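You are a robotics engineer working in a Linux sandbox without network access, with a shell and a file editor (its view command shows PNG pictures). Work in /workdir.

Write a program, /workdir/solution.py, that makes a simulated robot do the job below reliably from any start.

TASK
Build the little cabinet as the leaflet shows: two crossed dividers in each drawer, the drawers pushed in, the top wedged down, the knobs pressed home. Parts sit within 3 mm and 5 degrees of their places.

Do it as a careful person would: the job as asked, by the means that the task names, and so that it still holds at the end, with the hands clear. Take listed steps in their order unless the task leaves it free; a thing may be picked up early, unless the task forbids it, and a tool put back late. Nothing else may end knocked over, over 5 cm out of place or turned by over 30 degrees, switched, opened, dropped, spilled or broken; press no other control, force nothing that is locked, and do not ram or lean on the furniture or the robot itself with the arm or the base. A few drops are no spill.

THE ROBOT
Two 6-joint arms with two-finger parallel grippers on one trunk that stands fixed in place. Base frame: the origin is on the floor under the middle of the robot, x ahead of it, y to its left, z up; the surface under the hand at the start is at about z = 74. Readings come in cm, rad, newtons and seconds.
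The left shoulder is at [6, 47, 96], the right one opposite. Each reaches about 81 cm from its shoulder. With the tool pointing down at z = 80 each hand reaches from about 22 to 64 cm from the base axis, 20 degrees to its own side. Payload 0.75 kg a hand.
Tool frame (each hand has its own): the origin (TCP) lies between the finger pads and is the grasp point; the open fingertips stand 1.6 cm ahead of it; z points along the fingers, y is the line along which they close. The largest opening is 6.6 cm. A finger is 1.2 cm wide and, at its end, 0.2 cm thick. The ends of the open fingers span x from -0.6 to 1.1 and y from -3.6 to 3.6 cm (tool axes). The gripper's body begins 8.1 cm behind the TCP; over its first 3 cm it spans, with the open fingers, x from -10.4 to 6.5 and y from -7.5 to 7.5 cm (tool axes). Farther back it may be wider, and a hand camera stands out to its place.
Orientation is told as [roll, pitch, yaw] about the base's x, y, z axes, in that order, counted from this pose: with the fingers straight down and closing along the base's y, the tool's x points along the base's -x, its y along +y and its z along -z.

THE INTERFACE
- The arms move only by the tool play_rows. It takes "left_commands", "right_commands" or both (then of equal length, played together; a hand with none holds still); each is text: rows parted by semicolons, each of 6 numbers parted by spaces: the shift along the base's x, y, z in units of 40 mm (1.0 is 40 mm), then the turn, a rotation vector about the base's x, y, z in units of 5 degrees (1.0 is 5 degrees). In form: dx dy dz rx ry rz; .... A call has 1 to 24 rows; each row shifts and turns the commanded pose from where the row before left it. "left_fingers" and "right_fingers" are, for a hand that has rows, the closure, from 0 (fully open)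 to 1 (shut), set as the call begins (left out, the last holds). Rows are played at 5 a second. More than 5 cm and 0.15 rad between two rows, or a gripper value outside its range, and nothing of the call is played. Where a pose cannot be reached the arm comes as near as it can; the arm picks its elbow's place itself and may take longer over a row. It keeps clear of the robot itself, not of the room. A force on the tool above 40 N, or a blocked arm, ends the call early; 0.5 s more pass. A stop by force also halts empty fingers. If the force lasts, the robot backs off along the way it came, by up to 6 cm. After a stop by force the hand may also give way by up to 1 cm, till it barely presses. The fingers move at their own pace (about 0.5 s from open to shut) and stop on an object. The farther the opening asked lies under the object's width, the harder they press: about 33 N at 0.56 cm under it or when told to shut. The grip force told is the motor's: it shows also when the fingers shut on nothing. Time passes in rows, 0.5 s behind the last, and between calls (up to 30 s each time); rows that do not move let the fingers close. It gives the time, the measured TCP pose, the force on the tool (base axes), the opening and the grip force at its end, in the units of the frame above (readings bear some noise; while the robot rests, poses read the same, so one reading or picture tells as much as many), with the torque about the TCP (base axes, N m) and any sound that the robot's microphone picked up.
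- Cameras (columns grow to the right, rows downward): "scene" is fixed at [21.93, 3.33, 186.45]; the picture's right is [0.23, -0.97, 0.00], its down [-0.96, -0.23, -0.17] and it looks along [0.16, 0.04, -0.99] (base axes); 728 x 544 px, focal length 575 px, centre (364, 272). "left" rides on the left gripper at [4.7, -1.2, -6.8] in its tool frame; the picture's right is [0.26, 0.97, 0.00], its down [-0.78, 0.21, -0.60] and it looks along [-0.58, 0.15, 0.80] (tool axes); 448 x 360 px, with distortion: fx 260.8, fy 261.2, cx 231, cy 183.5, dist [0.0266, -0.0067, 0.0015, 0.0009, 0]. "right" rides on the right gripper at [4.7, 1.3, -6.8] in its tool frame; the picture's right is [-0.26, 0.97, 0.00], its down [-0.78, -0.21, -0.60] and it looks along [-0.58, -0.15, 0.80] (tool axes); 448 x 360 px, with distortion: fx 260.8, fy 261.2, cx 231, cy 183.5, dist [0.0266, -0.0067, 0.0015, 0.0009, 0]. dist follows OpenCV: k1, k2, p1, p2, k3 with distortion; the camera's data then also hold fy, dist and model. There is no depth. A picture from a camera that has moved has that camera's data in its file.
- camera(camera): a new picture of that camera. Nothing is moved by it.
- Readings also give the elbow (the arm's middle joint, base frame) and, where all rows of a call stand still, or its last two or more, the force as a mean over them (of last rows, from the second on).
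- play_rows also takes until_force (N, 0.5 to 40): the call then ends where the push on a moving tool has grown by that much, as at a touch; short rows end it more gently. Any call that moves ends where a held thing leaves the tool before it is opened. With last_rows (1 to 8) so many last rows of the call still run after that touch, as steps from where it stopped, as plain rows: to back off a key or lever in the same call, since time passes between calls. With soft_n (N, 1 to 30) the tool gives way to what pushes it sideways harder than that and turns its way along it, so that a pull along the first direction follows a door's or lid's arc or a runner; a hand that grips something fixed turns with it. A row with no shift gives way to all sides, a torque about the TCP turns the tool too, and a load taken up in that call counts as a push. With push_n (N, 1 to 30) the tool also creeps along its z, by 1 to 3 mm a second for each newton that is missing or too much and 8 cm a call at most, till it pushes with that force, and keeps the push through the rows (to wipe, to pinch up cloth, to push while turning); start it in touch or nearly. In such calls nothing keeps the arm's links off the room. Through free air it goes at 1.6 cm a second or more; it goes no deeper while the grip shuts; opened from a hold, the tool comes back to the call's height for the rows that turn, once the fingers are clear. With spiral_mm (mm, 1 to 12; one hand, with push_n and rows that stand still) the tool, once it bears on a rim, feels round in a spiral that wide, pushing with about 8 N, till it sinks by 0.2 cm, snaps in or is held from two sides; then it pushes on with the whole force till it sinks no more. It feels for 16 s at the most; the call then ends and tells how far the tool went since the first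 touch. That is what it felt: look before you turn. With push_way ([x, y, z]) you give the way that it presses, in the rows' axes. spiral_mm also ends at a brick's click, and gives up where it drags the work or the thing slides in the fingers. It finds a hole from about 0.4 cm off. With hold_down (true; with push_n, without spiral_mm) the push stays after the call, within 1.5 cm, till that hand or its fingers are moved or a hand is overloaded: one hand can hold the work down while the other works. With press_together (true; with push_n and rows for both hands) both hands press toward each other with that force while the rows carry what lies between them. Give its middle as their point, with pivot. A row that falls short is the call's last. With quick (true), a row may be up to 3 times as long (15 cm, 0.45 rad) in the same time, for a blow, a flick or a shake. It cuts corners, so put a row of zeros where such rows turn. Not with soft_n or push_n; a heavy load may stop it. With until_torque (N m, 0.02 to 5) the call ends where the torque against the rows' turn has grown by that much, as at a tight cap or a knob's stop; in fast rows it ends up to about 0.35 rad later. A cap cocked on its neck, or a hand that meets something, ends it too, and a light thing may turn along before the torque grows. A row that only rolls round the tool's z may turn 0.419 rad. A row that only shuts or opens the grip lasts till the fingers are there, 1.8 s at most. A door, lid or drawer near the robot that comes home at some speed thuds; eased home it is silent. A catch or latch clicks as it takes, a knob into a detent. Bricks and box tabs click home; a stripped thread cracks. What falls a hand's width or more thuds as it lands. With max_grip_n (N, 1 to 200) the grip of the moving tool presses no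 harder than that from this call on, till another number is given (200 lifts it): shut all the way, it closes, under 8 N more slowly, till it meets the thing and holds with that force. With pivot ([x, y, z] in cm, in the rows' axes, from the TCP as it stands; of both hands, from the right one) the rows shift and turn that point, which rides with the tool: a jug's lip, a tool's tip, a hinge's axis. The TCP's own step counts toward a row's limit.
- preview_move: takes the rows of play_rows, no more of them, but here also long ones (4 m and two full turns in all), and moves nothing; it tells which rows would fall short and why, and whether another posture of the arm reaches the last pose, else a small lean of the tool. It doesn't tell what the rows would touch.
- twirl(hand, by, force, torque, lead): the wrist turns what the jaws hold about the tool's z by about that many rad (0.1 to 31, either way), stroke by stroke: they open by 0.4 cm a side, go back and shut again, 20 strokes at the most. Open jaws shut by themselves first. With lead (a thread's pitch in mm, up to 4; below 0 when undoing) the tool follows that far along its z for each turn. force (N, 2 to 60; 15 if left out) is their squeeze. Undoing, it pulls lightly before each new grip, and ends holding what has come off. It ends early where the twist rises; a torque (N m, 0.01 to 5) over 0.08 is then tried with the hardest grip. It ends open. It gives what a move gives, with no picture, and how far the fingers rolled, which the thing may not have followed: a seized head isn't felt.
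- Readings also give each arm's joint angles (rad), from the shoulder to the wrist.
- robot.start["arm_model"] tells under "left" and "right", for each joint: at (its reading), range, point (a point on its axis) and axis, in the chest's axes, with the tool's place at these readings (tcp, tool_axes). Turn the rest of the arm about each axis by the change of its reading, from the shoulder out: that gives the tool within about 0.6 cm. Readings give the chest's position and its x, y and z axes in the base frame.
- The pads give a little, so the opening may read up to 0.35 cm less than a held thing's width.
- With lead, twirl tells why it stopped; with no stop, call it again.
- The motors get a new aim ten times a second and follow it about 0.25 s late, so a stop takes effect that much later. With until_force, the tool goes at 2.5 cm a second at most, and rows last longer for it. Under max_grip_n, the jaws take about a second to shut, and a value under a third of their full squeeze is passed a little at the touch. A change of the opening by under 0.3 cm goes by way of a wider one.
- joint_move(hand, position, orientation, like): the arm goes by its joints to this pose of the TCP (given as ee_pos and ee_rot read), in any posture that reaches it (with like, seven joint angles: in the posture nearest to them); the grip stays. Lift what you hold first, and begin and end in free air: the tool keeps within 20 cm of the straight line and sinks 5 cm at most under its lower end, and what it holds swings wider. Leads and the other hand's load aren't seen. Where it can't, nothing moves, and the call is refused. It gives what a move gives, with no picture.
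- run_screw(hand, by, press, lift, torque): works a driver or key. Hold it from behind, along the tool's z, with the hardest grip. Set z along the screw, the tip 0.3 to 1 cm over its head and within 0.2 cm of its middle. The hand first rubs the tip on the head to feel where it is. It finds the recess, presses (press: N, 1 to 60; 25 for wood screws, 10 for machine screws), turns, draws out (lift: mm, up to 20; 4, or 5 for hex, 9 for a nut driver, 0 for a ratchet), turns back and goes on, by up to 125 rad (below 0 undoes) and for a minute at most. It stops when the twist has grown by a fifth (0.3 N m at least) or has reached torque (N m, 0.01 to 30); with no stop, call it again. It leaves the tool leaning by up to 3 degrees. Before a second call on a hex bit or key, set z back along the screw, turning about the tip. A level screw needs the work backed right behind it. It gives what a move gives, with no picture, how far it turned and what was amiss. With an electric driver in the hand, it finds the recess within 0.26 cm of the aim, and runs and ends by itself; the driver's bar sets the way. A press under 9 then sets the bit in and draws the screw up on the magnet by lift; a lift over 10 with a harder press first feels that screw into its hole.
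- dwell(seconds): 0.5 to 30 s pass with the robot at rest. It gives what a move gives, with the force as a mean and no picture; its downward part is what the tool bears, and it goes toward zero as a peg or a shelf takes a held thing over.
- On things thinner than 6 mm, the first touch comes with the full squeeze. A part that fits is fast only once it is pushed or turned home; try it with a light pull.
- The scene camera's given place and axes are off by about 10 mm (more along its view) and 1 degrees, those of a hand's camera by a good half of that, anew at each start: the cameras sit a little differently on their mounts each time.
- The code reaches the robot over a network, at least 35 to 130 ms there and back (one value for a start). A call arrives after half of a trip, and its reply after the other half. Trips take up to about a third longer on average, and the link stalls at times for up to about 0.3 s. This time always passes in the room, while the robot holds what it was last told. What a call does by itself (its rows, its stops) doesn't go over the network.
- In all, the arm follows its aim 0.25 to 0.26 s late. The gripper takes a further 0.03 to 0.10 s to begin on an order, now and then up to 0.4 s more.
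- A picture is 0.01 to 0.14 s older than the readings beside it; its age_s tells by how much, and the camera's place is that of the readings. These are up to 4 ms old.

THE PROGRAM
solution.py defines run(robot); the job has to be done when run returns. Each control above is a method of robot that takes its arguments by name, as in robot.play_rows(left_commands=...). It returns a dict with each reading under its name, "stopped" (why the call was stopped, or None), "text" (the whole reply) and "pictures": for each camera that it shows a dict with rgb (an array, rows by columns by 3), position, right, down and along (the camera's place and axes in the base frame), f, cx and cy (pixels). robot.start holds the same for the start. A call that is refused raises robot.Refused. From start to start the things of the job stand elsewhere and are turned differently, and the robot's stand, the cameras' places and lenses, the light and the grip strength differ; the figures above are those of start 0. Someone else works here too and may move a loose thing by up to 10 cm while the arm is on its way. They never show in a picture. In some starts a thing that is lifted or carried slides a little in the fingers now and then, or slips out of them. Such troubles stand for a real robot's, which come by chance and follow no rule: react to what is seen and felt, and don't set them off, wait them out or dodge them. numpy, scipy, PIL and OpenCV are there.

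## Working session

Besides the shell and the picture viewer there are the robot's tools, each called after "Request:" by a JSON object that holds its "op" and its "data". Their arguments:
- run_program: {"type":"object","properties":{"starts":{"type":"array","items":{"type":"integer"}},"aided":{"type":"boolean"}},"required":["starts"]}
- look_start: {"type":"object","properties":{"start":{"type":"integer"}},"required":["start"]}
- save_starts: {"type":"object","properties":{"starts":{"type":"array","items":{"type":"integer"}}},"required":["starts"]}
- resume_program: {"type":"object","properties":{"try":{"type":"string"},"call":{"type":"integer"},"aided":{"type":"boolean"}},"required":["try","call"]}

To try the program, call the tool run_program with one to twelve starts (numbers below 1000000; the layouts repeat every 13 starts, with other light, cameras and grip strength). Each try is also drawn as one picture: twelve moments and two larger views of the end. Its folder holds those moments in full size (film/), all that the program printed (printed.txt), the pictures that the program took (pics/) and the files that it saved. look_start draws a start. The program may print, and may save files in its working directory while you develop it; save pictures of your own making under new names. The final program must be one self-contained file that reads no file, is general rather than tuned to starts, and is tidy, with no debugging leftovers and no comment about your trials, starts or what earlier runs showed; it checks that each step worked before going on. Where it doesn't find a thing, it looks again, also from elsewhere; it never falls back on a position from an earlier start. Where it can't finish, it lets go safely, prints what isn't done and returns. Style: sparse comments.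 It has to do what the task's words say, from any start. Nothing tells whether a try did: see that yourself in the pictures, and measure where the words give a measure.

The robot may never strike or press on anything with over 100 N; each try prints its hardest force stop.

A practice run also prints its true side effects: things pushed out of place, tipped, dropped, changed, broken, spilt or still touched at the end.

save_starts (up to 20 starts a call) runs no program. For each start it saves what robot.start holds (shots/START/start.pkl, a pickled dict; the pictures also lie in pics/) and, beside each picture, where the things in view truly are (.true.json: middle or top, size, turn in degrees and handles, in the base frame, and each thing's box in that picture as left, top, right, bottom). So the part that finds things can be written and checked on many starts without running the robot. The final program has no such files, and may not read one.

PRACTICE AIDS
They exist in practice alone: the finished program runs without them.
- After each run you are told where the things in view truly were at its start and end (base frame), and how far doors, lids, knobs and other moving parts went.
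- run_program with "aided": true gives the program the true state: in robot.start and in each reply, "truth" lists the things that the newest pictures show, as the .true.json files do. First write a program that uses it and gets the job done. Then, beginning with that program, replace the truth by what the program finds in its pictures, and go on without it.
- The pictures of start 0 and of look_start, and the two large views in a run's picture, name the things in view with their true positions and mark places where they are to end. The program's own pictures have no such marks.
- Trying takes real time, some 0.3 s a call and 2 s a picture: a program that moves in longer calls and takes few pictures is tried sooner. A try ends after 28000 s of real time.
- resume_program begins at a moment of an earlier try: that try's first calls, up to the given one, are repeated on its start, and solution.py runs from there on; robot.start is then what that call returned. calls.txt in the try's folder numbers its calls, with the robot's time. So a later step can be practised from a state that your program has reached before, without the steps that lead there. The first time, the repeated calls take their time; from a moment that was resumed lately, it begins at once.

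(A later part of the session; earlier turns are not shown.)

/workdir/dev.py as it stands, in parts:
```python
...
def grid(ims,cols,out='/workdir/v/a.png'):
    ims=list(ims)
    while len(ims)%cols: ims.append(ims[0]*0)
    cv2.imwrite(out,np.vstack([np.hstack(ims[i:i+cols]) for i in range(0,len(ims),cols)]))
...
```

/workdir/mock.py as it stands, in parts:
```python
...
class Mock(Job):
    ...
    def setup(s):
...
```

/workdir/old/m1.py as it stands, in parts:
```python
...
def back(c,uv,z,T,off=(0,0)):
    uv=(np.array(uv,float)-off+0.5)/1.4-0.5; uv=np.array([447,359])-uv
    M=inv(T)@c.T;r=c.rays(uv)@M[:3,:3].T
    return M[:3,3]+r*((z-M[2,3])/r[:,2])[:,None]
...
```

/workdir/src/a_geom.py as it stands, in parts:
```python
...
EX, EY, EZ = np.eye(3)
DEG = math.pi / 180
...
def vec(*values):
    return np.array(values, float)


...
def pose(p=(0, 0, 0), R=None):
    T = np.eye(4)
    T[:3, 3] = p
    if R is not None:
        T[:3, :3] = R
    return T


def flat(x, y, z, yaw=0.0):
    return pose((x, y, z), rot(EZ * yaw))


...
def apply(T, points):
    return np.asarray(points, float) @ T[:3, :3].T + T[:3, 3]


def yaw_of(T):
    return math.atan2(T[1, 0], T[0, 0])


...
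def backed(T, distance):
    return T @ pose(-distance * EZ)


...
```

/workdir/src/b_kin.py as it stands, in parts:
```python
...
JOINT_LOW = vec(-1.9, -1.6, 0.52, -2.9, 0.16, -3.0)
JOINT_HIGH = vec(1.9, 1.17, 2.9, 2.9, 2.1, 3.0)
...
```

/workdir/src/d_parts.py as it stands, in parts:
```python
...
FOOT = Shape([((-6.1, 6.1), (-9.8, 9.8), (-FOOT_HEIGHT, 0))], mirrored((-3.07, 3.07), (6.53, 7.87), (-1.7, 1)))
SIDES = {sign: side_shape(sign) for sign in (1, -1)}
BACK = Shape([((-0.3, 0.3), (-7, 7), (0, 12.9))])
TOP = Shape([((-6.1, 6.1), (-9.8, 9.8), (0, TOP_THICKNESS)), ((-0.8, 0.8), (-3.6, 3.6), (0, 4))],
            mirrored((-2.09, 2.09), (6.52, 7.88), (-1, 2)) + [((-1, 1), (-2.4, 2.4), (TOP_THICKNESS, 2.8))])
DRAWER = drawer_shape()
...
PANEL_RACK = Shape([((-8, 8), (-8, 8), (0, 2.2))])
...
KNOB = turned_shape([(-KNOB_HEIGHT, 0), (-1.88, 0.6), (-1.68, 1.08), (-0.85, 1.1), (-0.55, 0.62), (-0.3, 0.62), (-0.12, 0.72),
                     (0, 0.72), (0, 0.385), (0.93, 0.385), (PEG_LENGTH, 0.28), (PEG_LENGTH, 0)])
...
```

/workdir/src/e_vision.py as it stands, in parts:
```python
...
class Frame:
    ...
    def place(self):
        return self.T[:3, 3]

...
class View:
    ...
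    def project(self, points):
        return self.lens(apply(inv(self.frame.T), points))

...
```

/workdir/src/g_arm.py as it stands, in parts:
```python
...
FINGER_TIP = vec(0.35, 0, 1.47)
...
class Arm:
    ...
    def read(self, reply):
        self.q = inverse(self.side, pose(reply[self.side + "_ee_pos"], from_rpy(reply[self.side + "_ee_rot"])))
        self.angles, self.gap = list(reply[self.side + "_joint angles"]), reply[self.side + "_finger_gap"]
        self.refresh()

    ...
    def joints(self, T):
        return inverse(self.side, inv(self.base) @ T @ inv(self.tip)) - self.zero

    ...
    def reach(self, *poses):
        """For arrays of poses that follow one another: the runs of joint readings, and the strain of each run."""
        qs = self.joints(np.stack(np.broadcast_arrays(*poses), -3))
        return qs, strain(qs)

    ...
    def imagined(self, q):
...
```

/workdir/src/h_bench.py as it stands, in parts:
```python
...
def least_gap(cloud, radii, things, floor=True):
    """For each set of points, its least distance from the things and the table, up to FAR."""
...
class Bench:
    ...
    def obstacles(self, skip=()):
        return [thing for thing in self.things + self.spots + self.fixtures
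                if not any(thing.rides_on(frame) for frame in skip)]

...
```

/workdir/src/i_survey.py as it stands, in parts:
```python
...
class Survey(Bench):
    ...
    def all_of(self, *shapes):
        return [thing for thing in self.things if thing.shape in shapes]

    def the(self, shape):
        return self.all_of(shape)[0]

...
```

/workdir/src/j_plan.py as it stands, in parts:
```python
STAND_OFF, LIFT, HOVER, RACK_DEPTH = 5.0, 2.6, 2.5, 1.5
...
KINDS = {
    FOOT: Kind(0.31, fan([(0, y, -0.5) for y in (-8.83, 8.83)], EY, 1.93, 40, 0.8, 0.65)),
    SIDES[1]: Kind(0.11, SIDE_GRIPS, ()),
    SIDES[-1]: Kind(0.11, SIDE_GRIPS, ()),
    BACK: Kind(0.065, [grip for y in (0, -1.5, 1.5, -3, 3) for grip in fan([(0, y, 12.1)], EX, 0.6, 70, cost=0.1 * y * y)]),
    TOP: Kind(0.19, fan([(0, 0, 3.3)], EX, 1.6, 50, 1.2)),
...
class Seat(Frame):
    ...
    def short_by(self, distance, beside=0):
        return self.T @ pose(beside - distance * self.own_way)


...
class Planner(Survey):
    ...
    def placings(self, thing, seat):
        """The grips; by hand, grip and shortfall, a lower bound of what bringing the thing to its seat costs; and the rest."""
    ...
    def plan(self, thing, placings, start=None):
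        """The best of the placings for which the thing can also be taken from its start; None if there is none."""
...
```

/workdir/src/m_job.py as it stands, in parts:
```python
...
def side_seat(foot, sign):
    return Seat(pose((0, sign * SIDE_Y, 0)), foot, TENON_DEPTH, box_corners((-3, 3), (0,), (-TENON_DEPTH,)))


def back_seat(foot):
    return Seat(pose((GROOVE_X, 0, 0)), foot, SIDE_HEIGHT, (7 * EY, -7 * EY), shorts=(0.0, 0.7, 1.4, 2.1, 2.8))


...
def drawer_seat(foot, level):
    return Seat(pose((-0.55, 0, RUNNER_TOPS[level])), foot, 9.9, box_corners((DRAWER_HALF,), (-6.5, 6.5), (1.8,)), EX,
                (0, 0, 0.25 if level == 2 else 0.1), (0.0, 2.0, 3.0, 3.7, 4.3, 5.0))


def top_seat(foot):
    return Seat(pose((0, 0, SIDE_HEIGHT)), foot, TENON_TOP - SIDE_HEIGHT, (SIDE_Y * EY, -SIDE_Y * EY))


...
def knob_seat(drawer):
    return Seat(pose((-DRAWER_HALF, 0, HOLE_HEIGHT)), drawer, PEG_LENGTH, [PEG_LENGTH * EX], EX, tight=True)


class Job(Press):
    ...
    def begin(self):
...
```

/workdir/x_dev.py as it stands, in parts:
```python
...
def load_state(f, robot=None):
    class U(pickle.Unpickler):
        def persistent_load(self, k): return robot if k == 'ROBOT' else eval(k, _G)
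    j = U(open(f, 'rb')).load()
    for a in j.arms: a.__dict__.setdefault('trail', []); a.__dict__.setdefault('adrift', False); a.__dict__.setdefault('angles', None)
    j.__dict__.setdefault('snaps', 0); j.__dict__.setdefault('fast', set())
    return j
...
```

```bash
cd /workdir && cat > e4.py <<'E'
exec(open('/workdir/e2.py').read().split("n=int(sys.argv")[0])
m=Mock(10);m.setup();foot=m.the(FOOT);back=m.the(BACK)
def who(arm,qs,gap,skip=()):
    cloud,radii=arm.cloud(qs,gap);r=[(least_gap(cloud,radii,[t],False).min(),t.name or 'fix') for t in m.obstacles([arm.tool,*skip])];r.append(((cloud[...,2]-radii).min()-74,'table'));return '%.1f %s'%min(r)
with imagined((foot,flat(44,8,76.2,0),None)), imagined(*[(m.the(SIDES[s]),side_seat(foot,s).T,foot) for s in (1,-1)]):
    seat=back_seat(foot);seat.shorts=(0,0.7,1.4,2.1,2.8,3.5);grips,shorts,b,f=m.placings(back,seat);R=m.right
    for g,gr in enumerate(grips):
        if gr.T[1,2]>0.6:
            room=[who(R,[R.joints(seat.short_by(s)@gr.T)],gr.parting,[back]) for s in (1.4,2.8)]
            T=back.T@gr.T;q,st=R.reach(T,backed(T,5),pose(LIFT*EZ)@T)
            print(apply(gr.T,FINGER_TIP)[1:].round(1),'lean',round(math.degrees(math.acos(-gr.T[2,2]))),'cam',int(np.sign(gr.T[2,0])),'put',b[1,g,3].round(1),R.joints(seat.short_by(15.5)@gr.T)[2:].round(1),room,'take',st.round(1),q[0].round(1),who(R,q[:2],gr.opening))
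E
python3 e4.py
```

```text
[ 0.6 11.3] lean 40 cam 1 put inf [0.2 0.5 1.4 2.4] ['0.1 right side', '0.8 right side'] take 0.1 [ 0.7  0.4  1.8 -0.9  0.5 -1.7] 0.8 back
[ 0.6 11.3] lean 40 cam -1 put inf [ 0.2  0.5  1.4 -0.7] ['0.3 right side', '0.5 right side'] take 0.1 [ 0.7  0.4  1.8 -0.9  0.5  1.4] 0.8 back
[ 0.8 11.5] lean 50 cam 1 put inf [0.2 0.6 1.3 2.3] ['-0.5 right side', '0.0 right side'] take 0.1 [ 0.7  0.4  1.9 -1.5  0.5 -1.1] 0.8 back
[ 0.8 11.5] lean 50 cam -1 put inf [ 0.2  0.6  1.3 -0.8] ['-0.1 right side', '0.4 right side'] take 0.1 [ 0.7  0.4  1.9 -1.4  0.5  2. ] 0.8 back
[ 0.9 11.6] lean 60 cam 1 put 2.3 [0.6 0.9 1.  2.1] ['-0.4 right side', '-0.2 right side'] take 0.0 [ 0.8  0.5  2.  -1.9  0.7 -0.7] 0.8 back
[ 0.9 11.6] lean 60 cam -1 put 3.6 [ 0.5  0.8  1.1 -1. ] ['-0.4 right side', '-0.0 right side'] take 0.0 [ 0.8  0.5  2.  -1.8  0.7  2.4] 0.2 back
[ 0.9 11.8] lean 70 cam 1 put 2.2 [0.8 1.2 0.9 1.8] ['-0.5 right side', '-0.5 right side'] take 0.0 [ 0.8  0.6  2.  -2.1  0.9 -0.5] 0.6 back
[ 0.9 11.8] lean 70 cam -1 put 3.2 [ 0.8  1.2  0.9 -1.3] ['-0.5 right side', '-0.4 right side'] take 0.1 [ 0.8  0.5  2.  -2.1  0.9  2.6] 0.2 back
[-0.9 11.3] lean 40 cam 1 put inf [0.2 0.5 1.4 2.4] ['-0.5 right side', '0.4 right side'] take 0.1 [ 0.7  0.4  1.9 -1.   0.5 -1.6] 0.8 back
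[-0.9 11.3] lean 40 cam -1 put inf [ 0.2  0.5  1.4 -0.7] ['0.4 right side', '1.0 right side'] take 0.1 [ 0.7  0.4  1.8 -1.   0.5  1.5] 0.8 back
[-0.7 11.5] lean 50 cam 1 put inf [0.3 0.6 1.3 2.3] ['-0.4 right side', '-0.1 right side'] take 0.0 [ 0.8  0.4  2.  -1.5  0.5 -1.1] 0.8 back
[-0.7 11.5] lean 50 cam -1 put inf [ 0.2  0.6  1.3 -0.8] ['-0.3 right side', '0.5 right side'] take 0.0 [ 0.8  0.4  1.9 -1.5  0.5  2. ] 0.8 back
[-0.6 11.6] lean 60 cam 1 put 2.2 [0.7 0.9 1.  2. ] ['-0.6 right side', '-0.3 right side'] take 0.0 [ 0.8  0.5  2.  -1.9  0.7 -0.7] 0.8 back
[-0.6 11.6] lean 60 cam -1 put 3.2 [ 0.7  0.9  1.  -1.1] ['-0.5 right side', '-0.4 right side'] take 0.0 [ 0.8  0.5  2.  -1.8  0.7  2.4] 0.8 back
[-0.6 11.8] lean 70 cam 1 put 2.4 [0.9 1.2 0.9 1.7] ['-0.4 right side', '-0.5 right side'] take 0.0 [ 0.8  0.5  2.  -2.1  0.9 -0.5] 0.8 back
[-0.6 11.8] lean 70 cam -1 put 3.3 [ 0.9  1.2  0.9 -1.4] ['-0.4 right side', '-0.6 right side'] take 0.1 [ 0.8  0.5  2.  -2.1  0.9  2.6] 0.8 back
[ 2.1 11.3] lean 40 cam 1 put inf [0.2 0.5 1.4 2.4] ['0.3 right side', '1.0 right side'] take 0.1 [ 0.7  0.5  1.8 -0.9  0.5 -1.7] 0.8 back
[ 2.1 11.3] lean 40 cam -1 put inf [ 0.2  0.5  1.4 -0.7] ['-0.4 right side', '-0.3 right side'] take 0.1 [ 0.7  0.5  1.7 -0.9  0.5  1.4] 0.8 back
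[ 2.3 11.5] lean 50 cam 1 put inf [0.2 0.6 1.3 2.3] ['-0.8 right side', '0.4 right side'] take 0.1 [ 0.7  0.5  1.9 -1.4  0.5 -1.2] 0.8 back
[ 2.3 11.5] lean 50 cam -1 put inf [ 0.2  0.6  1.3 -0.8] ['-0.3 right side', '-0.3 right side'] take 0.1 [ 0.7  0.5  1.8 -1.4  0.5  1.9] 0.2 back
[ 2.4 11.6] lean 60 cam 1 put inf [0.4 0.8 1.1 2.2] ['-0.5 right side', '-0.6 right side'] take 0.0 [ 0.7  0.5  1.9 -1.9  0.6 -0.8] 0.3 back
[ 2.4 11.6] lean 60 cam -1 put inf [ 0.2  0.8  1.2 -0.9] ['-0.9 right side', '-0.4 right side'] take 0.0 [ 0.7  0.5  1.9 -1.8  0.6  2.3] 0.2 back
[ 2.4 11.8] lean 70 cam 1 put 2.5 [0.7 1.1 0.9 1.8] ['-0.9 right side', '-0.5 right side'] take 0.0 [ 0.8  0.6  2.  -2.1  0.8 -0.5] -0.3 back
[ 2.4 11.8] lean 70 cam -1 put 3.5 [ 0.7  1.1  0.9 -1.3] ['-0.9 right side', '-0.9 right side'] take 0.0 [ 0.8  0.6  2.  -2.1  0.8  2.6] 0.1 back
[-2.4 11.3] lean 40 cam 1 put inf [0.2 0.5 1.5 2.4] ['-0.3 right side', '0.0 right side'] take 0.1 [ 0.7  0.4  1.9 -1.   0.5 -1.6] 0.8 back
[-2.4 11.3] lean 40 cam -1 put inf [ 0.2  0.5  1.5 -0.8] ['-0.2 right side', '0.3 right side'] take 0.1 [ 0.7  0.4  1.9 -1.   0.5  1.5] 0.8 back
[-2.2 11.5] lean 50 cam 1 put 3.3 [0.6 0.7 1.2 2.2] ['-0.5 right side', '-0.2 right side'] take 0.0 [ 0.8  0.4  2.  -1.5  0.6 -1. ] 0.8 back
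[-2.2 11.5] lean 50 cam -1 put inf [ 0.5  0.7  1.2 -0.9] ['-0.4 right side', '0.0 right side'] take 0.0 [ 0.8  0.4  2.  -1.5  0.6  2.1] 0.8 back
[-2.1 11.6] lean 60 cam 1 put 2.8 [0.8 0.9 1.  1.9] ['-0.3 right side', '-0.3 right side'] take 0.0 [ 0.8  0.4  2.1 -1.9  0.7 -0.7] 0.8 back
[-2.1 11.6] lean 60 cam -1 put 3.7 [ 0.8  0.9  1.  -1.2] ['-0.4 right side', '-0.1 right side'] take 0.0 [ 0.8  0.4  2.  -1.8  0.7  2.4] 0.8 back
[-2.1 11.8] lean 70 cam 1 put 3.0 [1.  1.2 0.9 1.7] ['-0.4 right side', '-0.3 right side'] take 0.0 [ 0.9  0.5  2.1 -2.   0.9 -0.5] 0.8 back
[-2.1 11.8] lean 70 cam -1 put 4.0 [ 1.   1.2  0.9 -1.5] ['-0.4 right side', '-0.3 right side'] take 0.1 [ 0.9  0.5  2.1 -2.   0.9  2.7] 0.8 back
[ 3.6 11.3] lean 40 cam 1 put inf [0.2 0.5 1.4 2.4] ['0.1 right side', '0.4 right side'] take 0.1 [ 0.6  0.5  1.7 -0.9  0.5 -1.8] 0.8 back
[ 3.6 11.3] lean 40 cam -1 put inf [ 0.2  0.5  1.4 -0.7] ['-0.3 right side', '-0.6 right side'] take 0.1 [ 0.6  0.5  1.7 -0.8  0.5  1.3] 0.8 back
[ 3.8 11.5] lean 50 cam 1 put inf [0.2 0.6 1.3 2.4] ['-0.1 right side', '-0.1 right side'] take 0.1 [ 0.7  0.5  1.8 -1.4  0.5 -1.2] 0.1 back
[ 3.8 11.5] lean 50 cam -1 put inf [ 0.2  0.6  1.3 -0.8] ['-0.4 right side', '-0.2 right side'] take 0.1 [ 0.7  0.5  1.8 -1.4  0.5  1.9] 0.2 back
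[ 3.9 11.6] lean 60 cam 1 put inf [0.2 0.8 1.1 2.3] ['-0.7 right side', '-0.2 right side'] take 0.0 [ 0.7  0.5  1.9 -1.8  0.6 -0.8] -0.1 back
[ 3.9 11.6] lean 60 cam -1 put inf [ 0.2  0.8  1.1 -0.9] ['-0.4 right side', '-0.3 right side'] take 0.0 [ 0.7  0.5  1.9 -1.8  0.6  2.3] 0.2 back
[ 3.9 11.8] lean 70 cam 1 put 3.6 [0.6 1.1 0.9 1.9] ['-0.8 right side', '-0.8 right side'] take 0.0 [ 0.7  0.6  1.9 -2.1  0.8 -0.5] -0.7 back
[ 3.9 11.8] lean 70 cam -1 put 4.9 [ 0.5  1.1  0.9 -1.2] ['-0.6 right side', '-0.4 right side'] take 0.0 [ 0.7  0.6  1.9 -2.1  0.8  2.6] 0.1 back
```

```bash
cd /workdir && cat > e4.py <<'E'
exec(open('/workdir/e2.py').read().split("n=int(sys.argv")[0])
import collections
def who(arm,qs,gap,skip=()):
    cloud,radii=arm.cloud(qs,gap);r=[(least_gap(cloud,radii,[t],False).min(),t.name or 'fix%d'%m.fixtures.index(t)) for t in m.obstacles([arm.tool,*skip])];r.append(((cloud[...,2]-radii).min()-74,'table'));return min(r)
for n,site in ((11,(43,13,-10)),(11,(40,12,0)),(2,(39,7,0))):
  m=Mock(n);m.setup();foot=m.the(FOOT);back=m.the(BACK);D=sorted(m.all_of(DRAWER),key=lambda d:d.place[0])
  print(n,site,[d.place[:2].round() for d in D],m.the(TOP).place)
  with imagined((foot,flat(*site[:2],76.2,site[2]*DEG),None)), imagined(*[(m.the(SIDES[s]),side_seat(foot,s).T,foot) for s in (1,-1)],*[(D[k],drawer_seat(foot,k).T,foot) for k in range(3)],(m.the(TOP),top_seat(foot).T,foot)):
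    seat=knob_seat(D[0]);k=m.all_of(KNOB)[0];grips,shorts,b,f=m.placings(k,seat)
    for a,arm in enumerate(m.arms):
        C=collections.Counter()
        for g,gr in enumerate(grips):
            T=seat.T@gr.T;H=seat.short_by(seat.depth+HOVER)@gr.T;q,st=arm.reach(T,backed(T,4),H)
            if H[2,2]>-0.15: C['flat']+=1
            elif not np.isfinite(st): C['ik%s'%np.nonzero(((q<JOINT_LOW)|(q>JOINT_HIGH)).any(0))[0]]+=1
            else:
                r=who(arm,q,gr.parting,[k]);C['ok' if r[0]>0.12 else r[1]]+=1
        print('  ',arm.side,dict(C))
for n,site in ((6,(44,3,-10)),(9,(44,3,-10))):
  m=Mock(n);m.setup();foot=m.the(FOOT);back=m.the(BACK);D=sorted(m.all_of(DRAWER),key=lambda d:d.place[0])
  print(n,site,[(d.place[:2].round(),round(yaw_of(d.T)/DEG)) for d in D],m.the(TOP).place)
  with imagined((foot,flat(*site[:2],76.2,site[2]*DEG),None)), imagined(*[(m.the(SIDES[s]),side_seat(foot,s).T,foot) for s in (1,-1)]):
    for lev in range(3): print([(lambda p:p and (p.arm.side,round(p.cost,1),p.short))(m.plan(d,m.placings(d,drawer_seat(foot,lev)))) for d in D])
    arm=m.left
    for gr in KINDS[DRAWER].grips[16:28]:
        T=D[0].T@gr.T;q,st=arm.reach(T,backed(T,5));print('   ',gr.T[:3,2].round(1),gr.T[:3,0].round(1),st.round(1),q[0].round(1),who(arm,q,gr.opening))
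E
python3 e4.py
```

```text
11 (43, 13, -10) [array([32., 34.]), array([46., 32.]), array([60., 34.])] [ 32.8 -10.3  74. ]
   left {'flat': 32, 'ik[3]': 8, 'fix0': 52, 'ok': 4, 'top': 4, 'ik[5]': 4}
   right {'flat': 32, 'ik[1 2 4]': 4, 'ik[1 2]': 55, 'ik[1]': 5, 'top': 1, 'fix0': 5, 'ik[1 5]': 2}
11 (40, 12, 0) [array([32., 34.]), array([46., 32.]), array([60., 34.])] [ 32.8 -10.3  74. ]
   left {'flat': 32, 'fix0': 66, 'top': 2, 'ik[5]': 3, 'ik[1]': 1}
   right {'flat': 32, 'ik[1 2 4]': 2, 'ik[1 2]': 38, 'ik[1]': 9, 'fix0': 19, 'top': 1, 'ik[5]': 3}
2 (39, 7, 0) [array([32., 26.]), array([45., 26.]), array([60., 28.])] [ 34.2 -15.9  74. ]
   left {'flat': 32, 'fix0': 67, 'ik[5]': 1, 'ik[1]': 4}
   right {'flat': 32, 'ik[1 2 4]': 2, 'ik[1 2]': 20, 'ik[1]': 13, 'fix0': 35, 'ik[5]': 2}
6 (44, 3, -10) [(array([26., 14.]), -4), (array([38., 23.]), 4), (array([58., 20.]), 17)] [ 28.9 -20.7  74. ]
[None, ('left', 3.4, 4.3), ('left', 3.1, 4.3)]
[None, ('left', 1.4, 2.0), ('left', 1.5, 2.0)]
[None, ('left', 0.5, 0.0), ('left', 0.5, 0.0)]
    [ 0.  -0.2 -1. ] [ 0.   1.  -0.2] 0.1 [-1.1  0.4  2.1 -0.2  0.5  0.7] (np.float64(-0.2590530752609226), 'fix0')
    [ 0.  -0.2 -1. ] [ 0.  -1.   0.2] 0.1 [-1.1  0.4  2.1 -0.2  0.5 -2.4] (np.float64(-0.25167427484788263), 'fix0')
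    [ 0.  -0.2 -1. ] [ 0.   1.  -0.2] 0.1 [-1.   0.3  2.2 -0.2  0.4  0.8] (np.float64(-0.03195948603832832), 'fix0')
    [ 0.  -0.2 -1. ] [ 0.  -1.   0.2] 0.1 [-1.   0.3  2.3 -0.3  0.4 -2.3] (np.float64(-0.029384674249808285), 'fix0')
    [ 0.  0. -1.] [-0.  1.  0.] 0.0 [-1.1  0.5  2.   0.   0.7  0.5] (np.float64(-0.34195601310306145), 'fix0')
    [ 0.  0. -1.] [ 0. -1.  0.] 0.1 [-1.1  0.5  2.   0.   0.7 -2.6] (np.float64(-0.3298148973189292), 'fix0')
    [ 0.  0. -1.] [-0.  1.  0.] 0.0 [-1.1  0.4  2.1  0.   0.6  0.6] (np.float64(-0.07688141287538386), 'fix0')
    [ 0.  0. -1.] [ 0. -1.  0.] 0.1 [-1.1  0.4  2.1  0.   0.6 -2.6] (np.float64(-0.06474029709124807), 'fix0')
    [ 0.   0.2 -1. ] [-0.   1.   0.2] 0.0 [-1.2  0.5  1.8  0.1  0.9  0.4] (np.float64(-0.41626808469689536), 'fix0')
    [ 0.   0.2 -1. ] [ 0.  -1.  -0.2] 0.1 [-1.2  0.5  1.9  0.1  0.9 -2.7] (np.float64(-0.40518743299593396), 'fix0')
    [ 0.   0.2 -1. ] [-0.   1.   0.2] 0.0 [-1.1  0.5  2.   0.1  0.8  0.4] (np.float64(-0.3400853948493463), 'fix0')
    [ 0.   0.2 -1. ] [ 0.  -1.  -0.2] 0.1 [-1.1  0.5  2.   0.1  0.8 -2.7] (np.float64(-0.183095531392496), 'fix0')
9 (44, 3, -10) [(array([26., 22.]), -1), (array([40., 23.]), 10), (array([53., 22.]), 2)] [ 27.  -21.2  74. ]
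[None, ('left', 2.9, 4.3), ('left', 2.8, 4.3)]
[None, ('left', 1.4, 2.0), ('left', 1.4, 2.0)]
[None, ('left', 0.4, 0.0), ('left', 0.5, 0.0)]
    [ 0.  -0.2 -1. ] [ 0.   1.  -0.2] 0.2 [-1.   0.3  2.4 -0.3  0.4  0.9] (np.float64(-0.8169284767271847), 'fix0')
    [ 0.  -0.2 -1. ] [ 0.  -1.   0.2] 0.2 [-1.   0.3  2.4 -0.3  0.3 -2.2] (np.float64(-0.7914919005890795), 'fix0')
    [ 0.  -0.2 -1. ] [ 0.   1.  -0.2] 0.3 [-0.9  0.2  2.5 -0.4  0.3  1. ] (np.float64(-0.7513540857460868), 'fix0')
    [ 0.  -0.2 -1. ] [ 0.  -1.   0.2] 0.3 [-0.9  0.2  2.5 -0.4  0.3 -2.1] (np.float64(-0.7251727561274031), 'fix0')
    [ 0.  0. -1.] [-0.  1.  0.] 0.0 [-1.   0.3  2.3  0.   0.6  0.5] (np.float64(-0.6610012745460416), 'fix0')
    [ 0.  0. -1.] [ 0. -1.  0.] 0.1 [-1.   0.3  2.3  0.   0.5 -2.6] (np.float64(-0.6565095799442275), 'fix0')
    [ 0.  0. -1.] [-0.  1.  0.] 0.1 [-1.   0.3  2.4  0.   0.5  0.6] (np.float64(-0.5946821300843617), 'fix0')
    [ 0.  0. -1.] [ 0. -1.  0.] 0.1 [-1.   0.2  2.4  0.   0.5 -2.5] (np.float64(-0.5901904354825476), 'fix0')
    [ 0.   0.2 -1. ] [-0.   1.   0.2] 0.0 [-1.1  0.4  2.1  0.1  0.8  0.4] (np.float64(-0.859634006108621), 'fix0')
    [ 0.   0.2 -1. ] [ 0.  -1.  -0.2] 0.1 [-1.1  0.4  2.2  0.1  0.7 -2.7] (np.float64(-0.8863860584456518), 'fix0')
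    [ 0.   0.2 -1. ] [-0.   1.   0.2] 0.0 [-1.   0.3  2.3  0.1  0.7  0.4] (np.float64(-0.793314861646941), 'fix0')
    [ 0.   0.2 -1. ] [ 0.  -1.  -0.2] 0.1 [-1.   0.3  2.3  0.1  0.7 -2.7] (np.float64(-0.8339100013425664), 'fix0')
```

```bash
cd /workdir && tail -12 dev.py; cat src/e_vision.py | sed -n 1,110p
```

```text
    cv2.putText(im,f'{title} y[{y0:.3g},{y1:.3g}]',(3,12),0,0.4,(0,0,200),1);cv2.putText(im,f'x[{x0:.3g},{x1:.3g}]',(3,h-4),0,0.4,(0,0,200),1)
    cv2.rectangle(im,(0,0),(w-1,h-1),(150,150,150));return im
exec(open('/workdir/x_dev.py').read())
def crop(v,p,half=30,sc=10,things=(),gamma=0.55,step=1.5):
    c=np.round(v.project(np.array(p,float))).astype(int)
    M=np.array([[sc,0,(half-c[0]+0.5)*sc-0.5],[0,sc,(half-c[1]+0.5)*sc-0.5]],float)
    im=cv2.warpAffine(np.ascontiguousarray(v.rgb[:,:,::-1]),M,(int(2*half*sc),)*2,flags=cv2.INTER_CUBIC)
    im=(255*(im/255.)**gamma).astype(np.uint8)
    if things:
        o=Outline(v,things,things,(),step)
        for q in o.pixels@M[:,:2].T+M[:,2]: cv2.circle(im,(int(q[0]*16),int(q[1]*16)),16,(255,0,0),-1,cv2.LINE_AA,4)
    return im[::-1,::-1].copy()
DIRECTIONS = 12


def spread(shift, turn):
    """Covariance of a pose from the deviations of its shift and turn, in its own axes."""
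    return np.diag(np.concatenate([np.broadcast_to(shift, 3), np.broadcast_to(turn, 3)]) ** 2 + 1e-8)


def on_table(shift, turn):
    return spread((shift, shift, 0), (0, 0, turn))


def spread_about(T, shift, turn):
    """The same, with the deviations told at the pose T within the frame."""
    carry = np.kron(np.eye(2), T[:3, :3])
    carry[:3, 3:] = skew(T[:3, 3]) @ T[:3, :3]
    return carry @ spread(shift, turn) @ carry.T


class Frame:
    """A pose that rides on its parent, with the shape that stands there, if any."""

    def __init__(self, local, parent=None, shape=None, name=""):
        self.local, self.parent, self.shape, self.name = local, parent, shape, name

    @property
    def T(self):
        return self.local if self.parent is None else self.parent.T @ self.local

    @property
    def place(self):
        return self.T[:3, 3]

    def put(self, T, parent=None):
        self.local, self.parent = T if parent is None else inv(parent.T) @ T, parent

    @property
    def root(self):
        return self if self.parent is None else self.parent.root

    def rides_on(self, other):
        return self is other or (self.parent is not None and self.parent.rides_on(other))

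    def nudge(self, twist):
        self.local = self.local @ pose(twist[:3], rot(twist[3:]))

    def twist_to(self, local):
        step = inv(self.local) @ local
        return np.concatenate([step[:3, 3], rotvec(step[:3, :3])])


def given_pose(picture):
    u, _, v = np.linalg.svd(np.array([picture["right"], picture["down"], picture["along"]], float).T)
    return pose(picture["position"], u @ v)


def edge_maps(image):
    """For each direction, how much of an edge runs that way through each pixel."""
    gx, gy = (cv2.Sobel(image, cv2.CV_32F, *order) / 8 for order in ((1, 0), (0, 1)))
    xx, xy, yy = (cv2.GaussianBlur(cv2.transform(a * b, np.ones((1, 3))), (0, 0), 0.8)
                  for a, b in ((gx, gx), (gx, gy), (gy, gy)))
    maps = []
    for k in range(DIRECTIONS):
        c, s = math.cos(k * math.pi / DIRECTIONS), math.sin(k * math.pi / DIRECTIONS)
        across = np.maximum(xx * (s * s) - xy * (2 * s * c) + yy * (c * c), 0)
        edge = np.maximum(np.sqrt(across) - 1.5 * np.sqrt(np.maximum(xx + yy - across, 0)), 0) ** 2
        maps.append((255 * edge / (edge + 36)).astype(np.uint8))
    return maps


def widened(maps, blur):
    kernel = np.ones((2 * blur - 1,) * 2, np.uint8)
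    return np.array([cv2.GaussianBlur(cv2.dilate(m, kernel), (0, 0), 0.6 * blur) for m in maps])


def direction_index(rise, run):
    return np.round(np.arctan2(rise, run) * DIRECTIONS / math.pi).astype(int) % DIRECTIONS


class View:
    """A picture, the frame of its camera, and the robot's own parts that stand in the way."""

    def __init__(self, picture, frame, blockers=()):
        self.frame, self.blockers = frame, list(blockers)
        self.rgb = np.asarray(picture["rgb"])
        self.focal = vec(picture["f"], picture.get("fy") or picture["f"])
        self.centre = vec(picture["cx"], picture["cy"])
        self.dist = np.zeros(5) if picture.get("dist") is None else np.array(picture["dist"], float)
        self.size = vec(*self.rgb.shape[1::-1])
        self.image = cv2.GaussianBlur(self.rgb.astype(np.float32), (0, 0), 0.7)
        self.image *= 110 / max(50.0, float(np.percentile(self.image, 65)))
        self._maps = {}

    def lens(self, points):
        depth = np.maximum(points[..., 2], 0.1)
        x, y = points[..., 0] / depth, points[..., 1] / depth
        k1, k2, p1, p2, k3 = self.dist
        r2 = np.minimum(x * x + y * y, 2.0)
        gain = 1 + r2 * (k1 + r2 * (k2 + r2 * k3))
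        return np.stack([x * gain + 2 * p1 * x * y + p2 * (r2 + 2 * x * x),
                         y * gain + p1 * (r2 + 2 * y * y) + 2 * p2 * x * y], -1) * self.focal + self.centre

    def project(self, points):
        return self.lens(apply(inv(self.frame.T), points))

    def rays(self, pixels):
        K = np.array([[self.focal[0], 0, self.centre[0]], [0, self.focal[1], self.centre[1]], [0, 0, 1]])
        plain = cv2.undistortPoints(np.asarray(pixels, float).reshape(-1, 1, 2), K, self.dist).reshape(-1, 2)
        return np.column_stack([plain, np.ones(len(plain))]) @ self.frame.T[:3, :3].T
```

```bash
cd /workdir && cat > e4.py <<'E'
exec(open('/workdir/dev.py').read())
ims=[]
for r in ('017_start2','017_start8'):
    j=load_state(sorted(glob.glob(f'runs/{r}/cp_*begin.pkl'))[0]);v=j.views[0]
    im=cv2.resize((255*(v.rgb[:,:,::-1]/255.)**0.6).astype(np.uint8),None,fx=2,fy=2,interpolation=cv2.INTER_CUBIC)
    for x,z,c in ((18,83.5,(255,0,0)),(14,83.5,(0,255,255)),(j.the(PANEL_RACK).place[0]-27.3,74,(0,0,255))):
        for y in range(-70,71,3):
            p=v.project(vec(x,y,z))*2+0.5;cv2.circle(im,(int(p[0]),int(p[1])),2,c,-1)
    ims.append(im[450:])
grid(ims,1)
E
python3 e4.py
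```

```text
(no output)
```

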